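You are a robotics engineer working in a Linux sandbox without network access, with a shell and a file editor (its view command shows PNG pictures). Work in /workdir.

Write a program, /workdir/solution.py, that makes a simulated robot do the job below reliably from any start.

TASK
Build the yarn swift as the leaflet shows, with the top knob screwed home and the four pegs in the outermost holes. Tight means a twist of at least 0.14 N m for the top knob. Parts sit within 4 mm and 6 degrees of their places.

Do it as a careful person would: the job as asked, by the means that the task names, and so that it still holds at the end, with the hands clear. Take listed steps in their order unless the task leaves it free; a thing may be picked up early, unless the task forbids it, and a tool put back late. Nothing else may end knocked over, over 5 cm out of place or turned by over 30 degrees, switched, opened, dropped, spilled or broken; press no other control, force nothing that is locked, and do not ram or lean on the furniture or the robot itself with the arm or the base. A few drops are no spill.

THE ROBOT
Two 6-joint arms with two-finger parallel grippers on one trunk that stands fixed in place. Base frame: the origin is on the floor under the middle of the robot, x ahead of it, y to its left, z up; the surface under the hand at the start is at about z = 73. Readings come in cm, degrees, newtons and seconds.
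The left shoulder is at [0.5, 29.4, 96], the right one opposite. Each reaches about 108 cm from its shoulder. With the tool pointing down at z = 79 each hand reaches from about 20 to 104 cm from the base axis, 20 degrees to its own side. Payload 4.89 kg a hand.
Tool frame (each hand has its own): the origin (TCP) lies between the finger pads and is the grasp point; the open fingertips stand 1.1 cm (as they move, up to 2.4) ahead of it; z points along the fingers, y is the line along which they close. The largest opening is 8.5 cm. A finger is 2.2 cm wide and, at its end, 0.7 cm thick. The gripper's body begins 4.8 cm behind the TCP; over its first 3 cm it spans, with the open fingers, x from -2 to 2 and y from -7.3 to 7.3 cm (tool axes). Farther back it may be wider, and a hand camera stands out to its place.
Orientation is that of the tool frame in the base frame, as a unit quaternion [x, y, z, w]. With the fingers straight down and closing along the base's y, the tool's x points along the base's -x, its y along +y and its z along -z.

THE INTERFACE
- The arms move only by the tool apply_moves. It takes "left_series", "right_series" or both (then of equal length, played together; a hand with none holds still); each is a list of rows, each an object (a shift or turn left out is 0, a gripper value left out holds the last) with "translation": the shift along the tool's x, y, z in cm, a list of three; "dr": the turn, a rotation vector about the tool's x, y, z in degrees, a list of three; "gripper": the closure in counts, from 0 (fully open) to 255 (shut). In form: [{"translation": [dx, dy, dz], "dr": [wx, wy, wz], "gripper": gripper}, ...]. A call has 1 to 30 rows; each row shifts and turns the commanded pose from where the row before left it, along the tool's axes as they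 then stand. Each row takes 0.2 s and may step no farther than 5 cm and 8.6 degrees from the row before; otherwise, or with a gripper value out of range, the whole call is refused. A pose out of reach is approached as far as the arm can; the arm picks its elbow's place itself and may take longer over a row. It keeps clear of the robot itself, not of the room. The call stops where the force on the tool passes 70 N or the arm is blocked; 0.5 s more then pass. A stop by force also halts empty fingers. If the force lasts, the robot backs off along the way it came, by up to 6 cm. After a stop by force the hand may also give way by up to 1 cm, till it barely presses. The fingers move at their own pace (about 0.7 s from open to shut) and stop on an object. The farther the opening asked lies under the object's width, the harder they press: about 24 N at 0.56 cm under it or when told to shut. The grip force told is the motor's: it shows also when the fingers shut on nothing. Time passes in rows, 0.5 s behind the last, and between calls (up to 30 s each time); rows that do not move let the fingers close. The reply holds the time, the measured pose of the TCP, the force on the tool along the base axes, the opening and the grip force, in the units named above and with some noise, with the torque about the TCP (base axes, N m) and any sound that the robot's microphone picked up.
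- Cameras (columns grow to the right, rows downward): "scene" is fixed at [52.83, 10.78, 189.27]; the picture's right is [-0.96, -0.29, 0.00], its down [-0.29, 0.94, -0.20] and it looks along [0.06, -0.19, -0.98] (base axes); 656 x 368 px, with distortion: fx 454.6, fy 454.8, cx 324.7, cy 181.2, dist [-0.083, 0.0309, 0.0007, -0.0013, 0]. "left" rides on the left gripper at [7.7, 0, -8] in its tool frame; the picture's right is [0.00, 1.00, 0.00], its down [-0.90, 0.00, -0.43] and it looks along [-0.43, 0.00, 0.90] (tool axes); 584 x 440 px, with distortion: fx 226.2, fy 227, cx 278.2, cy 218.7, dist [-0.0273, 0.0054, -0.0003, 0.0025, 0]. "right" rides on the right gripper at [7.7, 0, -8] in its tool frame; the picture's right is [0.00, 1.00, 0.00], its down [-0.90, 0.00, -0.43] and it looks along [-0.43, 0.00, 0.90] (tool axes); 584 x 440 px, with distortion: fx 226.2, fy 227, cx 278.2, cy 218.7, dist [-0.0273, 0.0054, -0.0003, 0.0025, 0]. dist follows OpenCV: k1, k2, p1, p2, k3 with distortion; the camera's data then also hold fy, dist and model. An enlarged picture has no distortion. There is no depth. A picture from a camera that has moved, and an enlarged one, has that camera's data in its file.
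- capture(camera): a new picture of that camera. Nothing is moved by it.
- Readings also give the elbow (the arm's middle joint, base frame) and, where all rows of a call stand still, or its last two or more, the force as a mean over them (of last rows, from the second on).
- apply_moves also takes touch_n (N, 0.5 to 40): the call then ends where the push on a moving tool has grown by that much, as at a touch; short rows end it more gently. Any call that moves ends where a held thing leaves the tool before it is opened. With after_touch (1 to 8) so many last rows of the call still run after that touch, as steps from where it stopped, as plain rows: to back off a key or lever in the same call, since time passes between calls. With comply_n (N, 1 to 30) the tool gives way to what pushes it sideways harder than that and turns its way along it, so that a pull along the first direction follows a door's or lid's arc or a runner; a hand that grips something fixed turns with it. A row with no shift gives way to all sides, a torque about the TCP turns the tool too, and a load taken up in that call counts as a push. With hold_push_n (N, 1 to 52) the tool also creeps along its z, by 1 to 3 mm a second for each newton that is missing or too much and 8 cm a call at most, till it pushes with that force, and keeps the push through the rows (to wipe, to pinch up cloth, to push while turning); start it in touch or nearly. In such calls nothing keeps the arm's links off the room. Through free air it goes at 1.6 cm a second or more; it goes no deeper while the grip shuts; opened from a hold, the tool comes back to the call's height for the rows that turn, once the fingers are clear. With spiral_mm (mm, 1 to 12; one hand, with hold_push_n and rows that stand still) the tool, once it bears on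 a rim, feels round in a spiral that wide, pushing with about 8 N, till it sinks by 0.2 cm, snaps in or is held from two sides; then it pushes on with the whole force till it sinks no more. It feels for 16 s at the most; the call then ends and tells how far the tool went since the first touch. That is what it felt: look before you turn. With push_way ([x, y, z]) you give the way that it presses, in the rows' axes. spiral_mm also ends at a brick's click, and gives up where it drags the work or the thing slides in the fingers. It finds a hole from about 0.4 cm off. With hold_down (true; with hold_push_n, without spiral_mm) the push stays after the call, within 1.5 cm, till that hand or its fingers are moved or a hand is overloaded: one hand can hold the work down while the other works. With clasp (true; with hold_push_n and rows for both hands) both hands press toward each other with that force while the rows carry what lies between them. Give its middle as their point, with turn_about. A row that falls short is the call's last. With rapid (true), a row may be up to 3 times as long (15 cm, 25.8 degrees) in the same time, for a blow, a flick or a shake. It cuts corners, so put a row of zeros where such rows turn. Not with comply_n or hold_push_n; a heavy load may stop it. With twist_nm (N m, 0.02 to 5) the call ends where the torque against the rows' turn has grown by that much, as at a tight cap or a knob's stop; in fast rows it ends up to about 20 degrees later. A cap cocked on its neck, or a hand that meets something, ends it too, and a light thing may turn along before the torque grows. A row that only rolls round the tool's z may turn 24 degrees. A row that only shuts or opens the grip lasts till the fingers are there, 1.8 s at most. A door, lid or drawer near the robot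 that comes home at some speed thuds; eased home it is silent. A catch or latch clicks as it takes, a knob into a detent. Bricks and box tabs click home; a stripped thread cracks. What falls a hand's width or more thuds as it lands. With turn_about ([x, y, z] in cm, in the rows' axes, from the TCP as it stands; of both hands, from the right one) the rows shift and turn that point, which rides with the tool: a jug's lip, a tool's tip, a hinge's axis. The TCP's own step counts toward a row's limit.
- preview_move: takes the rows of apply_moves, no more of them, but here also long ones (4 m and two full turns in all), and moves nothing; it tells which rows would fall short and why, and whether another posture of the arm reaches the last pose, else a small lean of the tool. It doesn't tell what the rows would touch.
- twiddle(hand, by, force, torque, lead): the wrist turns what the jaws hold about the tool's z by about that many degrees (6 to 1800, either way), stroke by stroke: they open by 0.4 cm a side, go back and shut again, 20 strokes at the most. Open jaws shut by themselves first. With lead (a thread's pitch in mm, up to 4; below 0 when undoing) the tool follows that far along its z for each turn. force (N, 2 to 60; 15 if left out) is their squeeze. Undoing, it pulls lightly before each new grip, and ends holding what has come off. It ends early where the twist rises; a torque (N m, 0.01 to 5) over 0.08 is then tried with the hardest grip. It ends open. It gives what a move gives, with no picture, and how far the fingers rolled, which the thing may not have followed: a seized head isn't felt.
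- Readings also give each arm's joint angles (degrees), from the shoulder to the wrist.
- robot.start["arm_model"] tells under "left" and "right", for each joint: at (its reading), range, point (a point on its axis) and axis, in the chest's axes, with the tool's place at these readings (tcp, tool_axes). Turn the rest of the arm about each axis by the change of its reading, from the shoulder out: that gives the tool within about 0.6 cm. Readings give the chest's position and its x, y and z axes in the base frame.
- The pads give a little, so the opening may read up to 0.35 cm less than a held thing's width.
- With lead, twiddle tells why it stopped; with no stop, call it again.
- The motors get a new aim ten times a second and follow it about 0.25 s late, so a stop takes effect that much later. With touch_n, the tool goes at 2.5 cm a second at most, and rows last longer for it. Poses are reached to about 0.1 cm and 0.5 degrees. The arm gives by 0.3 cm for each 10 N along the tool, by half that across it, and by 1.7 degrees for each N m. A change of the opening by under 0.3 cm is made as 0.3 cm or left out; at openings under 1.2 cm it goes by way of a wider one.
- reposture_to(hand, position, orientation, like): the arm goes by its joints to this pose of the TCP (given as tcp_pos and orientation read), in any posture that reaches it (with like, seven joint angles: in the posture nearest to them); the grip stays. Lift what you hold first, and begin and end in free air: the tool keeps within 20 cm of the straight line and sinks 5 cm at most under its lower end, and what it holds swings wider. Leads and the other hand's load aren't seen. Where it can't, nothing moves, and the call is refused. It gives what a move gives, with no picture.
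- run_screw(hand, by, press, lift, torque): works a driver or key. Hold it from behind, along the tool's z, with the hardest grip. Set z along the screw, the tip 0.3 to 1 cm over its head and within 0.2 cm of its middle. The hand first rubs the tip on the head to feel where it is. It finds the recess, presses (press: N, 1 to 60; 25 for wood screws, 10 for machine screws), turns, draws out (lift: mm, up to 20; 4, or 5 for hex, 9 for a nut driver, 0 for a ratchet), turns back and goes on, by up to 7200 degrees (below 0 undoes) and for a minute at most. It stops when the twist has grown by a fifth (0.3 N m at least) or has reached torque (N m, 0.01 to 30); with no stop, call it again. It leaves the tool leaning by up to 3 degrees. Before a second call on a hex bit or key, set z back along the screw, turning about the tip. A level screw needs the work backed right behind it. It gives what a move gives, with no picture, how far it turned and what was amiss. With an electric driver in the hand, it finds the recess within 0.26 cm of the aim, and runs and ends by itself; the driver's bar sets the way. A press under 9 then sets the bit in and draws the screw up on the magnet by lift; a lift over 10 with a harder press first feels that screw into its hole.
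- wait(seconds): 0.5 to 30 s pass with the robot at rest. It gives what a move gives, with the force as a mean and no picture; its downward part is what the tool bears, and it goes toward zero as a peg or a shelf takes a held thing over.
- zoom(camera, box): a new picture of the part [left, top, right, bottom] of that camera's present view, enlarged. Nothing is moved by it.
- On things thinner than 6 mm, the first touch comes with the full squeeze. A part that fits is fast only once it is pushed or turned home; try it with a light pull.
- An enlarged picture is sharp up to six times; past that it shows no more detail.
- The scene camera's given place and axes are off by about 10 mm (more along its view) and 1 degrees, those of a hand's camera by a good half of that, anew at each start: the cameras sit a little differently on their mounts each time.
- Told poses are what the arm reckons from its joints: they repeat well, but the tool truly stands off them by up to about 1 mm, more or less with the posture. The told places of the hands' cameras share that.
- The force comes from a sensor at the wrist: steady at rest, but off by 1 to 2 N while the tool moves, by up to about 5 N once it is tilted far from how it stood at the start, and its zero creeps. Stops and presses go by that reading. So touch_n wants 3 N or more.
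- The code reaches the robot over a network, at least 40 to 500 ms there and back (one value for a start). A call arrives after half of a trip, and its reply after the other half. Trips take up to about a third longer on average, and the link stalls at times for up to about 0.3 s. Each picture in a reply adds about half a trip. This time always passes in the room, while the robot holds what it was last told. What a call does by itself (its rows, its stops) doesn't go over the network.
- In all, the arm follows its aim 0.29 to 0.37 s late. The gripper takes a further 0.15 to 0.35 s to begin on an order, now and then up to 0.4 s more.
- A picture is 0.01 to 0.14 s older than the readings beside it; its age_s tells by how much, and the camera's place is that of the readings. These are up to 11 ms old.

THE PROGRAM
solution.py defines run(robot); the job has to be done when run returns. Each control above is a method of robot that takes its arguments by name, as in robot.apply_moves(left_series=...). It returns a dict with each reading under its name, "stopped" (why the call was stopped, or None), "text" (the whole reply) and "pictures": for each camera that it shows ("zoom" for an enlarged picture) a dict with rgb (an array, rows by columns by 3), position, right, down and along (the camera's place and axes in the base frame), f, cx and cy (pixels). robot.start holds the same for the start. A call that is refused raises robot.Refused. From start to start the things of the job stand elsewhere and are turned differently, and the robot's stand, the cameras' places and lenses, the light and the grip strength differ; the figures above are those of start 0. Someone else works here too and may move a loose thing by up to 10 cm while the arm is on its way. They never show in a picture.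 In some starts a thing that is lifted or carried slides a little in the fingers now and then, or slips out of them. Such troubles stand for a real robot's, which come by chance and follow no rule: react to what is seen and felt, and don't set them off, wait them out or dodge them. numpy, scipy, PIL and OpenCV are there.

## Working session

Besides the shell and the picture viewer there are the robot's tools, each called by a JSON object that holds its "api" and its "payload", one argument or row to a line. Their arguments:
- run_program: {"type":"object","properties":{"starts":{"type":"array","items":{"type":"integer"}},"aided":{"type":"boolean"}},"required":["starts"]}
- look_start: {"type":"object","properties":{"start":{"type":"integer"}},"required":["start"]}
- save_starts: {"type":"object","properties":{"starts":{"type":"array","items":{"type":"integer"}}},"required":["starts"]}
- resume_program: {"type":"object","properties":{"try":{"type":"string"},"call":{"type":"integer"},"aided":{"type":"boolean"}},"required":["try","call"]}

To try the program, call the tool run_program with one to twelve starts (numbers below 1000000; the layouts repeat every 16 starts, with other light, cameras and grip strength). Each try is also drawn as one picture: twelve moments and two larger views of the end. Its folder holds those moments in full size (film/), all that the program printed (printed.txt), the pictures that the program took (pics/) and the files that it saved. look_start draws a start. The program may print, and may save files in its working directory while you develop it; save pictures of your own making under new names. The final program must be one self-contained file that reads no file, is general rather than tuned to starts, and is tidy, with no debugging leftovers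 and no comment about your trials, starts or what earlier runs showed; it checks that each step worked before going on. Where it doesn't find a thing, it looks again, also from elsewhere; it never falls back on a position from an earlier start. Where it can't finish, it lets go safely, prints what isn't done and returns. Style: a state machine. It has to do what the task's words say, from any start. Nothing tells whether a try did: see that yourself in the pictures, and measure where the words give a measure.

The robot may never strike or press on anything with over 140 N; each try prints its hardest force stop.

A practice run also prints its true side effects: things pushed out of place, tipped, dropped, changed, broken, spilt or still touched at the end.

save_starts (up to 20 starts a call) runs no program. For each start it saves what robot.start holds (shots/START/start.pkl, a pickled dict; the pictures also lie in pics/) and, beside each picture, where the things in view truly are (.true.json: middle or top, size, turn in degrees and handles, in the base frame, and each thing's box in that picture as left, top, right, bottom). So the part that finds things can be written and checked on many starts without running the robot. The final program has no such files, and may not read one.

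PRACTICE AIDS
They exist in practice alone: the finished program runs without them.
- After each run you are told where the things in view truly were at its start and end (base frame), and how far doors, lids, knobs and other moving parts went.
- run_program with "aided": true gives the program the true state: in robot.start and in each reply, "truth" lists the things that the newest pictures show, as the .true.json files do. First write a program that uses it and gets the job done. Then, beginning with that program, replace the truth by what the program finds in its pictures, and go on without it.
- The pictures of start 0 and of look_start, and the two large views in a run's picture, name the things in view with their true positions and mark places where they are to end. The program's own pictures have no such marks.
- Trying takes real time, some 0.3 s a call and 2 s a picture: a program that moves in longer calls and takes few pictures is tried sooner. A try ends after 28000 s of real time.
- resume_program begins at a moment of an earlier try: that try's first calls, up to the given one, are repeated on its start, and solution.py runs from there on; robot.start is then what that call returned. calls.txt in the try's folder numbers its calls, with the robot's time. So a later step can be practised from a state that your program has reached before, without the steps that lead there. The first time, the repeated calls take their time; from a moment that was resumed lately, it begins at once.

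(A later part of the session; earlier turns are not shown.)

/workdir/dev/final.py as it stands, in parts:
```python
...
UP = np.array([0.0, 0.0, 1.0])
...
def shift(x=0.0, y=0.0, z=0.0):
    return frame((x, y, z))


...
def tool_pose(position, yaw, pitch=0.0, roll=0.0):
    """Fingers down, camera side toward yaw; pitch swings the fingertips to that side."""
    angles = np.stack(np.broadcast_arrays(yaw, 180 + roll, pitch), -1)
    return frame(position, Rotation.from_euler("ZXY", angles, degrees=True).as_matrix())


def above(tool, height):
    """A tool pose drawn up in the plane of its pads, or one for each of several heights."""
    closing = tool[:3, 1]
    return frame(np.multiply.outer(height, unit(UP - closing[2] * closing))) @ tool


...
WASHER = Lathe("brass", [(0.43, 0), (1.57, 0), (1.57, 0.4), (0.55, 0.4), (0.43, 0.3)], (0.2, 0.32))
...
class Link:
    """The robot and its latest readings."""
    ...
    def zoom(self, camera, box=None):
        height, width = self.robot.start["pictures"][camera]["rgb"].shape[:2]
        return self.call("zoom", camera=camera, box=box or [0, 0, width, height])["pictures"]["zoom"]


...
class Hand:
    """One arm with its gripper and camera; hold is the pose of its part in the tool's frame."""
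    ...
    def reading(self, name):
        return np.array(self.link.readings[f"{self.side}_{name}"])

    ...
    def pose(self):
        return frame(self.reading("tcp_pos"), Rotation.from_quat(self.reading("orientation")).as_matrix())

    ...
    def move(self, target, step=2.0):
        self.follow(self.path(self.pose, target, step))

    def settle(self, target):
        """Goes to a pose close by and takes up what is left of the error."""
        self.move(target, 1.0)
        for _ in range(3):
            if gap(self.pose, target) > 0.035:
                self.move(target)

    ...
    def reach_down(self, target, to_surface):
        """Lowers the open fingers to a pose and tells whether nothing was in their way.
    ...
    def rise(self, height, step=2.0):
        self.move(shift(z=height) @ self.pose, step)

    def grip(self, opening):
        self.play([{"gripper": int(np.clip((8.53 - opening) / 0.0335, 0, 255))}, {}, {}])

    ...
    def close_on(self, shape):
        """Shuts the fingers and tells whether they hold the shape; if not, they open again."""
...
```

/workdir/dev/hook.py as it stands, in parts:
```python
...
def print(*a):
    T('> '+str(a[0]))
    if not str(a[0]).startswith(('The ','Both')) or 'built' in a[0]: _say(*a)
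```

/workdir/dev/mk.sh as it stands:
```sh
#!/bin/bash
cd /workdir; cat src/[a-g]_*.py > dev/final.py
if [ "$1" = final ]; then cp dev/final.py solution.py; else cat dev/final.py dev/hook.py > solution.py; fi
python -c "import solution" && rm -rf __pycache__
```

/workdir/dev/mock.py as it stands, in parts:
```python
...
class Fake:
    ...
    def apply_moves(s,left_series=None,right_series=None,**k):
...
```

{"api": "resume_program", "payload": {
  "try": "035_start168",
  "call": 320
}}

```text
start 168: the program ran to its end; ended at 812 s after 0 calls; force stops 0; side effects: swift board r is still touched; picture: runs/039_start168/film.png
truly, at the start (base frame, cm): swift foot middle [75.3, -1.8, 76.8], turned -152.0 degrees; cross foot middle [48.3, -21.7, 74.9], turned -45.0 degrees; spacer middle [33.6, -28.7, 74.6], turned 139.0 degrees; brass washer middle [43.1, -24.0, 74.9], turned -135.0 degrees; swift arm middle [96.1, 15.8, 75.5], turned -30.0 degrees; swift arm middle [99.4, 21.5, 75.5], turned -30.0 degrees; yarn peg middle [31.8, -20.5, 79.7], turned -135.0 degrees; yarn peg middle [36.1, -24.7, 79.7], turned -135.0 degrees; yarn peg middle [40.3, -29.0, 79.7], turned -135.0 degrees; yarn peg middle [44.5, -33.2, 79.7], turned -135.0 degrees; top knob middle [54.9, -41.1, 74.8], turned 29.0 degrees; parts board middle [44.2, -25.8, 74.3], turned -135.0 degrees; leaflet middle [81.7, -29.8, 86.3], turned -140.0 degrees
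truly, at the end (base frame, cm): swift foot middle [71.4, 4.3, 76.8], turned -152.0 degrees; cross foot middle [71.4, 4.3, 74.1], turned -62.0 degrees; spacer middle [71.4, 4.3, 76.3], turned 149.0 degrees; brass washer middle [46.7, -21.3, 74.0], turned -151.0 degrees; swift arm middle [96.1, 15.8, 75.5], turned -30.0 degrees; swift arm middle [99.4, 21.5, 75.5], turned -30.0 degrees; yarn peg middle [32.1, -20.9, 79.7], turned -135.0 degrees; yarn peg middle [36.4, -25.2, 79.7], turned -135.0 degrees; yarn peg middle [40.6, -29.4, 79.7], turned -135.0 degrees; yarn peg middle [44.8, -33.7, 79.7], turned -135.0 degrees; top knob middle [54.9, -41.1, 74.8], turned 29.0 degrees; parts board middle [44.5, -26.3, 74.3], turned -135.0 degrees; leaflet middle [81.7, -29.8, 86.3], turned -140.0 degrees
stopped in row 21 (right hand): the force on the tool changed by as much as was asked; the commanded pose now lies on the row's line, as far along as the tool got [34.01, 58.04, 107.98] [0.1, 0.3, -1.4] 0.0
```

```bash
cd /workdir && dev/mk.sh final
```

```text
(no output)
```

```bash
cd /workdir && cat > solution.py <<'EOF'
def run(robot):
    def p(s): print(s['stopped'], s['right_tcp_pos'], s['right_contact_force'], s['right_grip_width'],s['right_orientation'])
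    p(robot.start)
    p(robot.apply_moves(right_series=[{'gripper':254},{},{}]))
    robot.zoom(camera='right',box=[200,130,380,270])
    p(robot.apply_moves(right_series=[{'translation':[0,0,-.66]}]*6+[{},{}]))
EOF
```

```text
(no output)
```

{"api": "resume_program", "payload": {
  "try": "035_start168",
  "call": 320
}}

```text
start 168: the program ran to its end; ended at 816 s after 3 calls; force stops 0; side effects: none; picture: runs/040_start168/film.png
truly, at the start (base frame, cm): swift foot middle [75.3, -1.8, 76.8], turned -152.0 degrees; cross foot middle [48.3, -21.7, 74.9], turned -45.0 degrees; spacer middle [33.6, -28.7, 74.6], turned 139.0 degrees; brass washer middle [43.1, -24.0, 74.9], turned -135.0 degrees; swift arm middle [96.1, 15.8, 75.5], turned -30.0 degrees; swift arm middle [99.4, 21.5, 75.5], turned -30.0 degrees; yarn peg middle [31.8, -20.5, 79.7], turned -135.0 degrees; yarn peg middle [36.1, -24.7, 79.7], turned -135.0 degrees; yarn peg middle [40.3, -29.0, 79.7], turned -135.0 degrees; yarn peg middle [44.5, -33.2, 79.7], turned -135.0 degrees; top knob middle [54.9, -41.1, 74.8], turned 29.0 degrees; parts board middle [44.2, -25.8, 74.3], turned -135.0 degrees; leaflet middle [81.7, -29.8, 86.3], turned -140.0 degrees
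truly, at the end (base frame, cm): swift foot middle [71.4, 4.3, 76.8], turned -152.0 degrees; cross foot middle [71.4, 4.3, 74.1], turned -62.0 degrees; spacer middle [71.4, 4.3, 76.3], turned 149.0 degrees; brass washer middle [46.5, -22.0, 74.0], turned -161.0 degrees; swift arm middle [96.1, 15.8, 75.5], turned -30.0 degrees; swift arm middle [99.4, 21.5, 75.5], turned -30.0 degrees; yarn peg middle [32.0, -21.3, 79.7], turned -135.0 degrees; yarn peg middle [36.2, -25.6, 79.7], turned -135.0 degrees; yarn peg middle [40.5, -29.8, 79.7], turned -135.0 degrees; yarn peg middle [44.7, -34.1, 79.7], turned -135.0 degrees; top knob middle [54.9, -41.1, 74.8], turned 29.0 degrees; parts board middle [44.4, -26.7, 74.3], turned -135.0 degrees; leaflet middle [81.7, -29.8, 86.3], turned -140.0 degrees
stopped in row 21 (right hand): the force on the tool changed by as much as was asked; the commanded pose now lies on the row's line, as far along as the tool got [46.81, -21.22, 76.08] [-0.5, -0.6, 1.0] 4.56 [0.132, 0.991, -0.025, 0.012]
None [46.86, -21.22, 76.27] [0.9, 0.1, 5.0] 3.08 [0.132, 0.991, -0.025, 0.013]
stopped in row 3 (right hand): the held thing left the tool; the commanded pose is now the measured one [46.76, -21.22, 77.83] [-0.6, -0.5, 0.9] 0.0 [0.132, 0.991, -0.024, 0.012]
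```

```bash
cd /workdir && dev/mk.sh final
```

```text
(no output)
```

```bash
cd /workdir && dev/mk.sh final && cat >> solution.py <<'EOF'

def run(robot):
    link=Link(robot); h=Hand(link,'right')
    for roll,up in ((0,0),(0,0),(0,.1),(0,.2),(1.5,0),(-1.5,0),(3,0),(-3,0),(0,0)):
        h.rise(3); h.grip(4.7)
        c=np.array([t for t in robot.capture(camera='right')['truth'] if 'washer' in t['name']][0]['centre'])
        T=tool_pose(c+2.05*UP,-15,0,roll)
        h.settle(above(T,3)); ok=h.reach_down(T,True); z0=h.pose[2,3]
        if up: h.rise(up)
        z1=h.pose[2,3]; got=h.close_on(WASHER); z2=h.pose[2,3]; F=h.reading('contact_force'); w=h.reading('grip_width')
        try:
            h.rise(4,.7); h.move(shift(3,3,2)@h.pose,4); h.move(shift(-3,-3,-2)@h.pose,4); res='held %.2f'%h.reading('grip_width'); h.rise(-3.7,.7); h.grip(4.7)
        except Setback as e: res=str(e)[20:70]
        print(roll,up,c,ok,got,z0,z1,z2,F,w,res)
EOF
```

```text
(no output)
```

{"api": "resume_program", "payload": {
  "try": "035_start168",
  "call": 320,
  "aided": true
}}

```text
start 168: the program ran to its end; ended at 1057 s after 125 calls; force stops 0; side effects: none; picture: runs/041_start168/film.png
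truly, at the start (base frame, cm): swift foot middle [75.3, -1.8, 76.8], turned -152.0 degrees; cross foot middle [48.3, -21.7, 74.9], turned -45.0 degrees; spacer middle [33.6, -28.7, 74.6], turned 139.0 degrees; brass washer middle [43.1, -24.0, 74.9], turned -135.0 degrees; swift arm middle [96.1, 15.8, 75.5], turned -30.0 degrees; swift arm middle [99.4, 21.5, 75.5], turned -30.0 degrees; yarn peg middle [31.8, -20.5, 79.7], turned -135.0 degrees; yarn peg middle [36.1, -24.7, 79.7], turned -135.0 degrees; yarn peg middle [40.3, -29.0, 79.7], turned -135.0 degrees; yarn peg middle [44.5, -33.2, 79.7], turned -135.0 degrees; top knob middle [54.9, -41.1, 74.8], turned 29.0 degrees; parts board middle [44.2, -25.8, 74.3], turned -135.0 degrees; leaflet middle [81.7, -29.8, 86.3], turned -140.0 degrees
truly, at the end (base frame, cm): swift foot middle [71.4, 4.3, 76.8], turned -152.0 degrees; cross foot middle [71.4, 4.3, 74.1], turned -62.0 degrees; spacer middle [71.4, 4.3, 76.3], turned 149.0 degrees; brass washer middle [48.7, -12.9, 74.0], turned -153.0 degrees; swift arm middle [96.1, 15.8, 75.5], turned -30.0 degrees; swift arm middle [99.4, 21.5, 75.5], turned -30.0 degrees; yarn peg middle [34.6, -12.8, 79.7], turned -127.0 degrees; yarn peg middle [39.4, -16.5, 79.7], turned -127.0 degrees; yarn peg middle [44.2, -20.1, 79.7], turned -127.0 degrees; yarn peg middle [48.9, -23.7, 79.7], turned -127.0 degrees; top knob middle [54.9, -41.1, 74.8], turned 29.0 degrees; parts board middle [47.6, -16.4, 74.3], turned -127.0 degrees; leaflet middle [81.7, -29.8, 86.3], turned -140.0 degrees
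0 0 [ 46.7 -21.3  74. ] True True 75.94 75.94 76.14 [-1.1 -3.   5.9] 3.15 held 3.15
0 0 [ 46.7 -21.3  74. ] True True 75.9 75.9 76.11 [-1.6 -0.8  6.4] 3.12 held 3.12
0 0.1 [ 46.6 -21.2  74. ] True True 75.92 76.02 76.1 [-0.8 -1.2  3. ] 3.04 held 3.04
0 0.2 [ 46.6 -21.2  74. ] True False 76.22 76.45 76.39 [ 0.8 -1.1  0.5] 4.77 held 4.77
1.5 0 [ 46.4 -22.1  74. ] False False 76.87 76.87 77.08 [ 0.  -1.3  0.8] 4.85 held 4.85
-1.5 0 [ 47. -20.  74.] False False 76.75 76.75 77.09 [-0.1 -1.3  1.2] 4.6 held 4.60
3 0 [ 47.5 -18.   74. ] False False 76.96 76.96 76.92 [-0.5 -1.2  1. ] 4.6 held 4.60
-3 0 [ 48.  -16.4  74. ] False False 76.7 76.7 77.03 [ 0.  -1.8  0.6] 4.56 held 4.56
0 0 [ 48.4 -15.   74. ] False False 76.83 76.83 77.07 [-0.4 -2.1  1.3] 4.64 held 4.64
```

```bash
cd /workdir && dev/mk.sh final
```

```text
(no output)
```

```bash
cd /workdir; ls; wc -l src/*.py; cat dev/mk.sh
```

```text
dev
pics
runs
shots
solution.py
src
start0
   111 src/a_head.py
   310 src/b_shapes.py
   337 src/c_vision.py
   210 src/d_hand.py
   515 src/e_plan.py
   356 src/f_look.py
   453 src/g_build.py
  2292 total
#!/bin/bash
cd /workdir; cat src/[a-g]_*.py > dev/final.py
if [ "$1" = final ]; then cp dev/final.py solution.py; else cat dev/final.py dev/hook.py > solution.py; fi
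python -c "import solution" && rm -rf __pycache__
```

```bash
cd /workdir; cat src/a_head.py src/b_shapes.py src/d_hand.py
```

```text
"""Builds a yarn swift from its parts, in the order of its leaflet.

Every part is found by fitting the edges of its shape to enlarged pictures, is
measured again in the fingers, and is checked in its place before the next one.
Lengths are in cm, angles in degrees, and poses are 4 x 4 matrices.
"""
from collections import Counter
from contextlib import contextmanager, suppress
from copy import copy
from dataclasses import dataclass, field
from enum import Enum
from functools import cached_property, lru_cache
from itertools import islice, permutations, product

import cv2
import numpy as np
from scipy.spatial import KDTree
from scipy.spatial.transform import Rotation

TABLE = 73.0
UP = np.array([0.0, 0.0, 1.0])


class Setback(Exception):
    """A step went wrong in a way that a new attempt may put right."""


# ---------------------------------------------------------------- geometry

inv = np.linalg.inv
norm = np.linalg.norm


def unit(v):
    return v / np.maximum(norm(v, axis=-1, keepdims=True), 1e-9)


def wrap(angle, period=360.0):
    return (angle + period / 2) % period - period / 2


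def lattice(*axes):
    return np.stack(np.meshgrid(*axes, indexing="ij"), -1).reshape(-1, len(axes)).astype(float)


def frame(position=(0, 0, 0), axes=np.eye(3)):
    """A pose, or a stack of poses from a stack of positions or of axes."""
    stack = np.broadcast_shapes(np.shape(position)[:-1], np.shape(axes)[:-2])
    pose = np.tile(np.eye(4), (*stack, 1, 1))
    pose[..., :3, :3], pose[..., :3, 3] = axes, position
    return pose


def shift(x=0.0, y=0.0, z=0.0):
    return frame((x, y, z))


def turn(axis, angle):
    return frame(axes=Rotation.from_euler(axis, angle, degrees=True).as_matrix())


def apply(pose, points):
    """Points moved by a pose, or by each of a stack of poses."""
    points = np.asarray(points, float)
    offset = pose[..., None, :3, 3] if points.ndim > 1 else pose[..., :3, 3]
    return points @ np.swapaxes(pose[..., :3, :3], -1, -2) + offset


def bearing(vector):
    return np.degrees(np.arctan2(vector[..., 1], vector[..., 0]))


def heading(pose):
    return bearing(pose[..., :3, 0])


def lean(pose):
    """The angle between a pose's z axis and the vertical."""
    return np.degrees(np.arccos(np.clip(pose[..., 2, 2], -1, 1)))


def level(position, yaw):
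    return frame(position) @ turn("z", yaw)


def levelled(pose):
    return level(pose[:3, 3], heading(pose))


def gap(a, b):
    return norm(a[:3, 3] - b[:3, 3])


def tool_pose(position, yaw, pitch=0.0, roll=0.0):
    """Fingers down, camera side toward yaw; pitch swings the fingertips to that side."""
    angles = np.stack(np.broadcast_arrays(yaw, 180 + roll, pitch), -1)
    return frame(position, Rotation.from_euler("ZXY", angles, degrees=True).as_matrix())


def above(tool, height):
    """A tool pose drawn up in the plane of its pads, or one for each of several heights."""
    closing = tool[:3, 1]
    return frame(np.multiply.outer(height, unit(UP - closing[2] * closing))) @ tool


def tool_angles(pose):
    flipped = Rotation.from_matrix(pose[:3, :3] * [1, -1, -1])
    yaw, roll, pitch = flipped.as_euler("ZXY", degrees=True)
    return np.array([yaw, -pitch, roll])


# ---------------------------------------------------------------- shapes

CONVEX, CONCAVE, ROUNDED = range(3)


class Edges:
    """Points on a shape's edges, each with its direction and its two faces' normals."""

    def __init__(self, rows):
        self.point, self.way, self.face_a, self.face_b, self.kind = map(np.array, zip(*rows))

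    def facing(self, eyes):
        """Which points show as an edge from each eye, given in the shape's frame."""
        a, b = (eyes @ face.T > (face * self.point).sum(1) for face in (self.face_a, self.face_b))
        return np.where(self.kind == ROUNDED, a ^ b, np.where(self.kind == CONVEX, a | b, a & b))


def line(start, end, face_a, face_b, kind, step):
    start, end = np.array(start, float), np.array(end, float)
    count = int(np.ceil(norm(end - start) / step))
    return [(start + (end - start) * (k + 0.5) / count, unit(end - start), face_a, face_b, kind)
            for k in range(count)]


def ring(centre, radius, face_a, face_b, kind, step):
    """A level circle; its faces' normals are given as (outward, upward)."""
    rows = []
    for angle in np.linspace(0, 2 * np.pi, int(max(8, 2 * np.pi * radius / step)), endpoint=False):
        out = np.array([np.cos(angle), np.sin(angle), 0.0])
        rows.append((centre + radius * out, np.cross(UP, out),
                     face_a[0] * out + face_a[1] * UP, face_b[0] * out + face_b[1] * UP, kind))
    return rows


def corners(profile):
    """A counter-clockwise outline as (corner, next, normal before, normal after, kind)."""
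    profile = np.array(profile, float)
    ways = unit(np.roll(profile, -1, 0) - profile)
    normals = ways[:, ::-1] * [1, -1]
    for k, corner in enumerate(profile):
        kind = CONVEX if ways[k] @ normals[k - 1] < 0 else CONCAVE
        yield corner, profile[(k + 1) % len(profile)], normals[k - 1], normals[k], kind


def box_distance(points, centre, half):
    x, y, z = (np.abs(points[..., k] - centre[k]) - half[k] for k in range(3))
    outside = np.sqrt(np.maximum(x, 0) ** 2 + np.maximum(y, 0) ** 2 + np.maximum(z, 0) ** 2)
    return outside + np.minimum(np.maximum(x, np.maximum(y, z)), 0)


class Shape:
    """A thing's form. A part's origin is the middle of its underside, as it lies in the swift.

    distance(points) is roughly the distance from it, below zero inside it, and
    hull holds points on it that stand for it when it is tested against others,
    which are to keep its berth. probes are points that show in its colour, step
    spaces its edge points, and blur is the slack with which it is first sought.
    The fingers take it at the height waist, with their tips depth beyond that,
    and find it between slim and width wide. telling(points) picks out the edge
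    points that tell it from things like it.
    """

    berth, quarters, roll = 0.0, 0, np.eye(4)

    @cached_property
    def upright(self):
        return self

    @cached_property
    def fine(self):
        return Edges(self.edge_rows(self.step))

    @cached_property
    def coarse(self):
        return Edges(self.edge_rows(3 * self.step))

    @cached_property
    def extent(self):
        return norm(self.hull, axis=1).max()


class Lathe(Shape):
    """A turned part, given by its (radius, height) outline; soft corners show no line.

    Where its waist can't be got at, it may be taken at one of the heights on its shaft.
    """

    blur = 0.25

    def __init__(self, colour, profile, grip=(0, 0), shaft=(), soft=(), step=0.12):
        self.colour, self.profile, self.soft, self.step = colour, profile, soft, step
        self.waist, self.depth = grip
        self.waists = np.array([self.waist, *shaft])
        self.radius, self.height = np.max(profile, 0)
        self.wall = np.array(profile[1:-1] if profile[0][0] == 0 else profile[1:-2], float)
        self.width = 2 * self.radius
        self.slim = 2 * np.interp(self.waists, self.wall[:, 1], self.wall[:, 0]).min()
        self.hull = self.rings(np.union1d(self.wall[:, 1], np.arange(0, self.height)), 1.0, 8)
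        self.probes = self.rings(self.height * np.array([0.3, 0.6, 0.9]), 0.6, 3)

    def rings(self, heights, share, count):
        radii = share * np.interp(heights, self.wall[:, 1], self.wall[:, 0])
        return np.array([(r * np.cos(a), r * np.sin(a), z) for r, z in zip(radii, heights)
                         for a in np.linspace(0, 2 * np.pi, count, endpoint=False)])

    def edge_rows(self, step):
        rows = []
        sector = np.pi / int(np.clip(3.0 / step, 10, 24))
        for k, (corner, following, before, after, kind) in enumerate(corners(self.profile)):
            if corner[0] > 0:
                kind = ROUNDED if k in self.soft else kind
                rows += ring(corner[1] * UP, corner[0], before, after, kind, step)
            if after[0] > 0.3:
                for angle in np.arange(0, 2 * np.pi - sector / 2, sector):
                    out, left, right = (np.array([np.cos(a), np.sin(a), 0.0]) for a in
                                        (angle, angle - sector / 2, angle + sector / 2))
                    rows += line(corner[0] * out + corner[1] * UP,
                                 following[0] * out + following[1] * UP,
                                 after[0] * left + after[1] * UP,
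                                 after[0] * right + after[1] * UP, ROUNDED, step)
        return rows

    def telling(self, points):
        return np.abs(points[:, 2] - self.height / 2) > self.height / 2 - 1.7

    def distance(self, points):
        radius, z = np.hypot(points[..., 0], points[..., 1]), points[..., 2]
        outside = radius - np.interp(z, self.wall[:, 1], self.wall[:, 0])
        return np.maximum(outside, np.abs(z - self.height / 2) - self.height / 2)


class Bar(Shape):
    """A bar along x with holes and a lap notch in its top (notch = 1) or underside (-1)."""

    colour, step, blur, depth = "red", 0.3, 0.5, 1.1

    def __init__(self, size, notch, holes=(), post=None):
        self.notch, self.holes, self.post = notch, holes, post
        self.length, self.width, self.height = size
        self.radius, self.waist, self.slim = self.length / 2, self.height - 0.5, self.width
        self.hull = lattice(np.linspace(-self.radius, self.radius, int(self.length / 1.5)),
                            (-self.width / 2, self.width / 2), (0, self.height))
        if post:
            self.hull = np.vstack([self.hull, post.hull[::4]])
        self.probes = lattice(np.linspace(-0.85, 0.85, 12) * self.radius, [0], [self.height / 2])

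    def edge_rows(self, step):
        end, side, top = self.radius, self.width / 2, self.height
        wall = [(side + NOTCH_PLAY + NOTCH_BEVEL, top), (side + NOTCH_PLAY, top - NOTCH_BEVEL),
                (side + NOTCH_PLAY, top / 2)]
        outline = [(-end, 0), (end, 0), (end, top), *wall, *[(-x, z) for x, z in wall[::-1]],
                   (-end, top)]
        if self.notch < 0:
            outline = [(x, top - z) for x, z in outline[::-1]]
        rows = []
        for (x, z), (x2, z2), before, after, kind in corners(outline):
            before, after = (np.array([n[0], 0, n[1]]) for n in (before, after))
            rows += line((x, -side, z), (x, side, z), before, after, kind, step * 0.6)
            for y in (-side, side):
                rows += line((x, y, z), (x2, y, z2), after, np.array([0, y / side, 0]), CONVEX, step)
        for x, radius in self.holes:
            upper = top / 2 if x == 0 and self.notch > 0 else top
            lower = top / 2 if x == 0 and self.notch < 0 else 0
            rows += ring(np.array([x, 0, upper]), radius, (0, 1), (0, 1), CONVEX, step / 3)
            rows += ring(np.array([x, 0, lower]), radius, (0, -1), (0, -1), CONVEX, step / 3)
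        return rows + (self.post.edge_rows(step / 2) if self.post else [])

    def telling(self, points):
        return np.abs(points[:, 0]) < 2.6

    def distance(self, points):
        half = np.array([self.length, self.width, self.height]) / 2
        notch = box_distance(points, (1 + self.notch) * half * UP,
                             (half[1] + NOTCH_BEVEL, 2 * half[1], half[2]))
        distance = np.maximum(box_distance(points, half * UP, half), -notch)
        return np.minimum(distance, self.post.distance(points)) if self.post else distance


class Rolled(Bar):
    """A bar that has been rolled about its length by quarter turns, reckoned as it then lies."""

    def __init__(self, upright, quarters):
        sides = (upright.height, upright.width) if quarters % 2 else (upright.width, upright.height)
        super().__init__((upright.length, *sides), upright.notch)
        self.upright, self.quarters = upright, quarters
        self.roll = shift(z=self.height / 2) @ turn("x", 90 * quarters) @ shift(z=-upright.height / 2)

    def edge_rows(self, step):
        return [(apply(self.roll, point), *(np.array(vectors) @ self.roll[:3, :3].T), kind)
                for point, *vectors, kind in self.upright.edge_rows(step)]

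    def distance(self, points):
        return self.upright.distance(apply(inv(self.roll), points))


@lru_cache
def rolled(bar, quarters):
    return Rolled(bar, quarters) if quarters else bar


def as_it_lies(shape, pose):
    """The form and pose of a thing; a bar is reckoned from the side that is uppermost."""
    forms = [rolled(shape, quarters) for quarters in range(4 if isinstance(shape, Bar) else 1)]
    return min(((form, pose @ inv(form.roll)) for form in forms), key=lambda each: lean(each[1]))


class Boxes(Shape):
    """Boxes, each (x from, x to, y from, y to, z from, z to), and their mirror images in y."""

    def __init__(self, boxes, spacing=2.5, berth=0.0):
        self.berth = berth
        spans = np.array(boxes, float).reshape(-1, 3, 2)
        self.centres, self.halves = spans.mean(2), np.ptp(spans, axis=2) / 2
        points = np.vstack([lattice(*[np.linspace(low, high, int((high - low) / spacing) + 2)
                                      for low, high in box]) for box in spans])
        self.hull = np.unique(np.vstack([points, points * [1, -1, 1]]), axis=0)

    def distance(self, points):
        folded = points.copy()
        folded[..., 1] = np.abs(folded[..., 1])
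        return np.min([box_distance(folded, *box) for box in zip(self.centres, self.halves)], 0)


class Leaflet(Shape):
    """A sheet that leans back toward y on its stand; the origin is the middle of its lower edge."""

    step, berth = 0.8, 3.0
    radius, height, run, stand = 21.0, 26.5, 13.5, 19.5

    def __init__(self):
        self.rise = np.array([0, self.run, self.height])
        self.face = unit(np.array([0, -self.height, self.run]))
        self.hull = self.sheet(np.linspace(-1, 1, 22), np.linspace(0, 1, 12))
        self.margin = self.sheet(np.linspace(-0.95, 0.95, 9), [0.04])
        self.print = self.sheet(np.linspace(-0.9, 0.9, 10), (0.15, 0.3, 0.45, 0.6))
        self.surround = np.vstack([lattice(np.linspace(-20, 20, 7), [-1.5], [0]),
                                   lattice((-23, 23), (1, 4), [0])])

    def sheet(self, across, up):
        return np.array([(x * self.radius, 0, 0) + t * self.rise for x, t in product(across, up)])

    def edge_rows(self, step):
        outline = self.sheet((-1, 1), (0, 1))[[0, 1, 3, 2]]
        return [row for start, end in zip(outline, np.roll(outline, 1, 0))
                for row in line(start, end, self.face, self.face, CONVEX, step)]

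    def distance(self, points):
        half = np.array([self.radius, self.stand / 2, self.height / 2])
        return np.maximum(box_distance(points, half * [0, 1, 1], half), points @ self.face)


NOTCH_PLAY, NOTCH_BEVEL = 0.04, 0.155
AXLE_TOP, PEG_CIRCLE, TENON = 7.4, 19.5, 1.6
AXLE = Lathe("steel", [(0, 1.0), (0.4, 1.0), (0.4, 6.4), (0.3, 6.5), (0.3, 7.3), (0.22, AXLE_TOP),
                       (0, AXLE_TOP)], soft=(1, 3, 4))
ARM_HOLES = [(0, 0.45)] + [(s * x, 0.54) for s in (-1, 1) for x in (12.5, 16.0, PEG_CIRCLE)]
FOOT = Bar((25, 4, 2.0), notch=1, post=AXLE)
CROSS = Bar((25, 4, 2.0), notch=-1, holes=[(0, 0.45)])
LOWER_ARM = Bar((42, 3, 1.8), notch=1, holes=ARM_HOLES)
UPPER_ARM = Bar((42, 3, 1.8), notch=-1, holes=ARM_HOLES)
ARMS = (LOWER_ARM, UPPER_ARM)
SPACER = Lathe("pale", [(0.45, 0), (1.7, 0), (1.7, 2.2), (0.57, 2.2), (0.45, 2.1)], (1.4, 0.9))
WASHER = Lathe("brass", [(0.43, 0), (1.57, 0), (1.57, 0.4), (0.55, 0.4), (0.43, 0.3)], (0.2, 0.32))
KNOB = Lathe("pale", [(0, 0), (1.5, 0), (1.5, 1.0), (1.8, 1.4), (1.8, 2.4), (1.3, 2.9), (0, 2.9)],
             (1.9, 0.9))
PEG = Lathe("pale", [(0, 0), (0.4, 0), (0.5, 0.1), (0.5, TENON), (0.75, TENON + 0.01), (0.75, 9.9),
                     (1.0, 10.3), (1.0, 10.9), (0.6, 11.5), (0, 11.5)],
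            (10.6, 1.6), shaft=(6.0, 3.5), soft=(6, 7))
COLLAR = Lathe("pale", [(0, 0), (1.05, 0), (1.05, TENON), (0, TENON)])
STAND = Boxes([(-0.7, 0.7, 0.7, 1.5, -0.9, 0)])
SWEEP = Lathe(None, [(0, 4), (7.5, 4), (7.5, 9), (10.5, 10), (10.5, 18), (0, 18)])
LEAFLET = Leaflet()
WALL = Boxes([(0, 40, 0, 300, -100, 200)], spacing=1000, berth=3.0)


def fingertip(opening):
    """How far the fingertips stand ahead of the TCP."""
    return np.sqrt(5.7 ** 2 - (opening / 2 - 0.5) ** 2) - 3.27


@lru_cache
def gripper(opening):
    """The fingers, and the rest of the gripper with its camera, in the tool's frame."""
    side, tip = opening / 2, fingertip(opening)
    fingers = Boxes([(-1.1, 1.1, side, side + 0.7, tip - 3.75, tip),
                     (-0.75, 0.75, side, side + 1.3, tip - 3.75, tip - 0.6)], spacing=1.2)
    body = Boxes([(-1.6, 1.6, side + 0.1, side + 3.2, tip - 5.6, tip - 3.75),
                  (-1.9, 1.9, side, max(side + 3.2, 6.7), -9.5, tip - 5.6),
                  (-1.9, 1.9, 0, 4, -10, -4.8), (-3.8, 3.8, 0, 3.8, -20, -10),
                  (-5.9, -3, 0, 2, -12.2, -8.3), (6, 10, 0, 1.6, -12, -8.3)])
    return fingers, body


def separation(shape, poses, things):
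    """For each of a shape's poses, its least distance from the things, up to a few cm."""
    least = np.full(len(poses), 5.0)
    for other, pose in things:
        local = inv(pose) @ poses
        near = other.distance(local[:, :3, 3]) < shape.extent + other.berth + 5
        if near.any():
            distance = np.minimum(other.distance(apply(local[near], shape.hull)).min(1),
                                  shape.distance(apply(inv(local[near]), other.hull)).min(1))
            least[near] = np.minimum(least[near], distance - other.berth)
    return least


def lowest(shape, poses):
    return apply(poses, shape.hull)[..., 2].min(-1)


# ---------------------------------------------------------------- the robot

CAMERA = frame((7.7, 0, -8), np.array([[0, 1, 0], [-0.9022, 0, -0.4313], [-0.4313, 0, 0.9022]]).T)
UPPER_LINK, FORE_LINK, WRIST_OFFSET, WRIST_LINK, TOOL_LINK = 42.5, 39.2, 13.39, 10.0, 24.2
TOOL_BALLS = np.array([(0, 0, -1), (0, 0, -7), (0, 0, -15), (8, 0, -10)], float)
BALL_RADII = np.array([4.0, 7.0, 5.0, 3.0] + [6.0] * 14)
FINGER_PLAY = 1.4


class Link:
    """The robot and its latest readings."""

    def __init__(self, robot):
        self.robot, self.readings = robot, robot.start

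    def call(self, control, **arguments):
        try:
            reply = getattr(self.robot, control)(**arguments)
        except self.robot.Refused as refusal:
            raise Setback(f"{control} was refused: {refusal}") from refusal
        if "left_tcp_pos" in reply:
            self.readings = reply
        return reply

    def zoom(self, camera, box=None):
        height, width = self.robot.start["pictures"][camera]["rgb"].shape[:2]
        return self.call("zoom", camera=camera, box=box or [0, 0, width, height])["pictures"]["zoom"]


@dataclass
class Posture:
    """An arm's swing about its base, elbow bend and tool roll, and the balls that cover it.

    reach is the distance of its wrist from the axis of its base.
    """
    swing: np.ndarray
    bend: np.ndarray
    roll: np.ndarray
    reach: np.ndarray
    balls: np.ndarray

    def possible(self, margin):
        return ((self.bend > 10 + 2 * margin) & (self.bend < 160 - margin)
                & (np.abs(self.roll) < 175 - margin) & (self.reach > 15.5 + margin / 4))


class Hand:
    """One arm with its gripper and camera; hold is the pose of its part in the tool's frame."""

    def __init__(self, link, side):
        self.link, self.side = link, side
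        self.inward = 1 if side == "right" else -1
        self.base = np.array(link.readings["chest position"]) + (6, -42 * self.inward, 0)
        self.rest = tool_pose(self.base + (28, -16 * self.inward, 12), 180)
        self.mount, self.calibrated = frame(), False
        self.part = self.hold = None

    def reading(self, name):
        return np.array(self.link.readings[f"{self.side}_{name}"])

    @property
    def pose(self):
        return frame(self.reading("tcp_pos"), Rotation.from_quat(self.reading("orientation")).as_matrix())

    @property
    def opening(self):
        return round(float(self.reading("grip_width")), 1)

    @property
    def parked(self):
        return gap(self.pose, self.rest) < 3

    def span(self, points):
        return norm((points - self.base)[..., :2], axis=-1)

    def posture(self, poses):
        along, across = poses[:, :3, 2], poses[:, :3, 0]
        wrist = poses[:, :3, 3] - TOOL_LINK * along
        aside = np.arcsin(np.minimum(WRIST_OFFSET / self.span(wrist), 1))
        swing = np.radians(bearing(wrist - self.base)) - self.inward * aside
        out = np.column_stack([np.cos(swing), np.sin(swing), 0 * swing])
        offset = self.inward * WRIST_OFFSET * np.cross(UP, out)
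        back = unit(np.cross(np.cross(UP, out), along))
        joint = wrist + WRIST_LINK * back
        reach = joint - offset - self.base
        cosine = ((reach ** 2).sum(1) - UPPER_LINK ** 2 - FORE_LINK ** 2) / (2 * UPPER_LINK * FORE_LINK)
        bend = np.arccos(np.clip(cosine, -1, 1))
        lift = (np.arctan2((reach * out).sum(1), reach[:, 2])
                - np.arctan2(FORE_LINK * np.sin(bend), UPPER_LINK + FORE_LINK * np.cos(bend)))
        elbow = self.base + UPPER_LINK * (np.sin(lift)[:, None] * out + np.cos(lift)[:, None] * UP)
        roll = np.arctan2((np.cross(back, across) * along).sum(1), (back * across).sum(1))
        balls = [apply(poses, TOOL_BALLS), np.stack([wrist, joint, joint - offset / 2], 1),
                 np.linspace(joint - offset, elbow, 6, axis=1),
                 np.linspace(elbow + offset, self.base + offset, 5, axis=1)]
        return Posture(*np.degrees([swing, bend, roll]), self.span(joint), np.concatenate(balls, 1))

    def path(self, start, end, step=4.0, detour=0.0):
        """Poses along a line, turning the way round that the last joint allows."""
        ends = self.posture(np.array([start, end]))
        angles = tool_angles(start)
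        change = tool_angles(end) - angles
        allowed = np.diff(ends.swing - ends.roll)[0]
        change[0] = allowed + wrap(change[0] - allowed)
        length = gap(start, end) + np.pi * detour
        count = int(np.ceil(max(1, length / step, np.abs(change).sum() / 8)))
        share = np.arange(1, count + 1)[:, None] / count
        points = start[:3, 3] + share * (end - start)[:3, 3]
        points += detour * np.sin(np.pi * share) * unit(self.rest[:3, 3] - points) * [1, 1, 0]
        return tool_pose(points, *(angles + share * change).T)

    def rows(self, path):
        steps = inv(np.array([self.pose, *path[:-1]])) @ path
        return [{"translation": step[:3, 3].tolist(),
                 "dr": Rotation.from_matrix(step[:3, :3]).as_rotvec(degrees=True).tolist()}
                for step in steps]

    def play(self, rows, **options):
        """Runs rows and tells whether a touch ended them; any other stop is a setback."""
        for first in range(0, len(rows), 30):
            series = {f"{self.side}_series": rows[first:first + 30]}
            stopped = self.link.call("apply_moves", **series, **options)["stopped"]
            self.track_part()
            if stopped and not options:
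                raise Setback(f"the {self.side} hand was {stopped}")
            if stopped:
                return True
        return False

    def track_part(self):
        """Keeps the held part's pose up to date and notices when it has left the fingers."""
        part = self.part
        if part is None:
            return
        part.pose = self.pose @ self.hold
        if self.opening < part.shape.slim - 0.6:
            self.release()
            part.lose()
            raise Setback(f"the {part.name} slipped out of the fingers")

    def follow(self, path):
        self.play(self.rows(path) + [{}] * 2)

    def move(self, target, step=2.0):
        self.follow(self.path(self.pose, target, step))

    def settle(self, target):
        """Goes to a pose close by and takes up what is left of the error."""
        self.move(target, 1.0)
        for _ in range(3):
            if gap(self.pose, target) > 0.035:
                self.move(target)

    def feel(self, target, step=0.5, force=5.0):
        """Goes slowly toward a pose and tells whether a touch came first."""
        return self.play(self.rows(self.path(self.pose, target, step)), touch_n=force)

    def reach_down(self, target, to_surface):
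        """Lowers the open fingers to a pose and tells whether nothing was in their way.

        With to_surface, they go on until they touch what a thin part lies on.
        """
        if to_surface:
            self.feel(above(target, -0.6), 0.2)
            return self.pose[2, 3] - target[2, 3] < 0.35
        if not self.feel(target):
            self.settle(target)
        elif gap(self.pose, target) > 0.7:
            return False
        else:
            self.rise(0.2)
        return True

    def rise(self, height, step=2.0):
        self.move(shift(z=height) @ self.pose, step)

    def grip(self, opening):
        self.play([{"gripper": int(np.clip((8.53 - opening) / 0.0335, 0, 255))}, {}, {}])

    def release(self):
        part, self.part = self.part, None
        self.grip(part.shape.width + FINGER_PLAY)

    def let_go(self):
        self.release()
        self.move(above(self.pose, 4.0), 1.0)

    def close_on(self, shape):
        """Shuts the fingers and tells whether they hold the shape; if not, they open again."""
        opening = self.opening
        with suppress(Setback):
            self.grip(0)
        if shape.slim - 0.5 < self.opening < shape.width + 0.3:
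            return True
        self.grip(opening)
        return False

    def solids(self):
        return [(shape, self.pose) for shape in gripper(self.opening)]

    def box_around(self, point, half):
        """The part of the camera's picture that reaches half cm above and below a point."""
        lens = self.link.robot.start["pictures"][self.side]
        size = np.array(lens["rgb"].shape[1::-1])
        local = apply(inv(self.pose @ CAMERA @ self.mount), point)
        scale = lens["f"] / max(local[2], 1.0)
        extent = size * np.clip(2 * half * scale / size[1], 1 / 6, 1)
        corner = np.clip((lens["cx"], lens["cy"]) + scale * local[:2] - extent / 2, 0, size - extent)
        return [int(value) for value in (*corner, *(corner + extent))]
```

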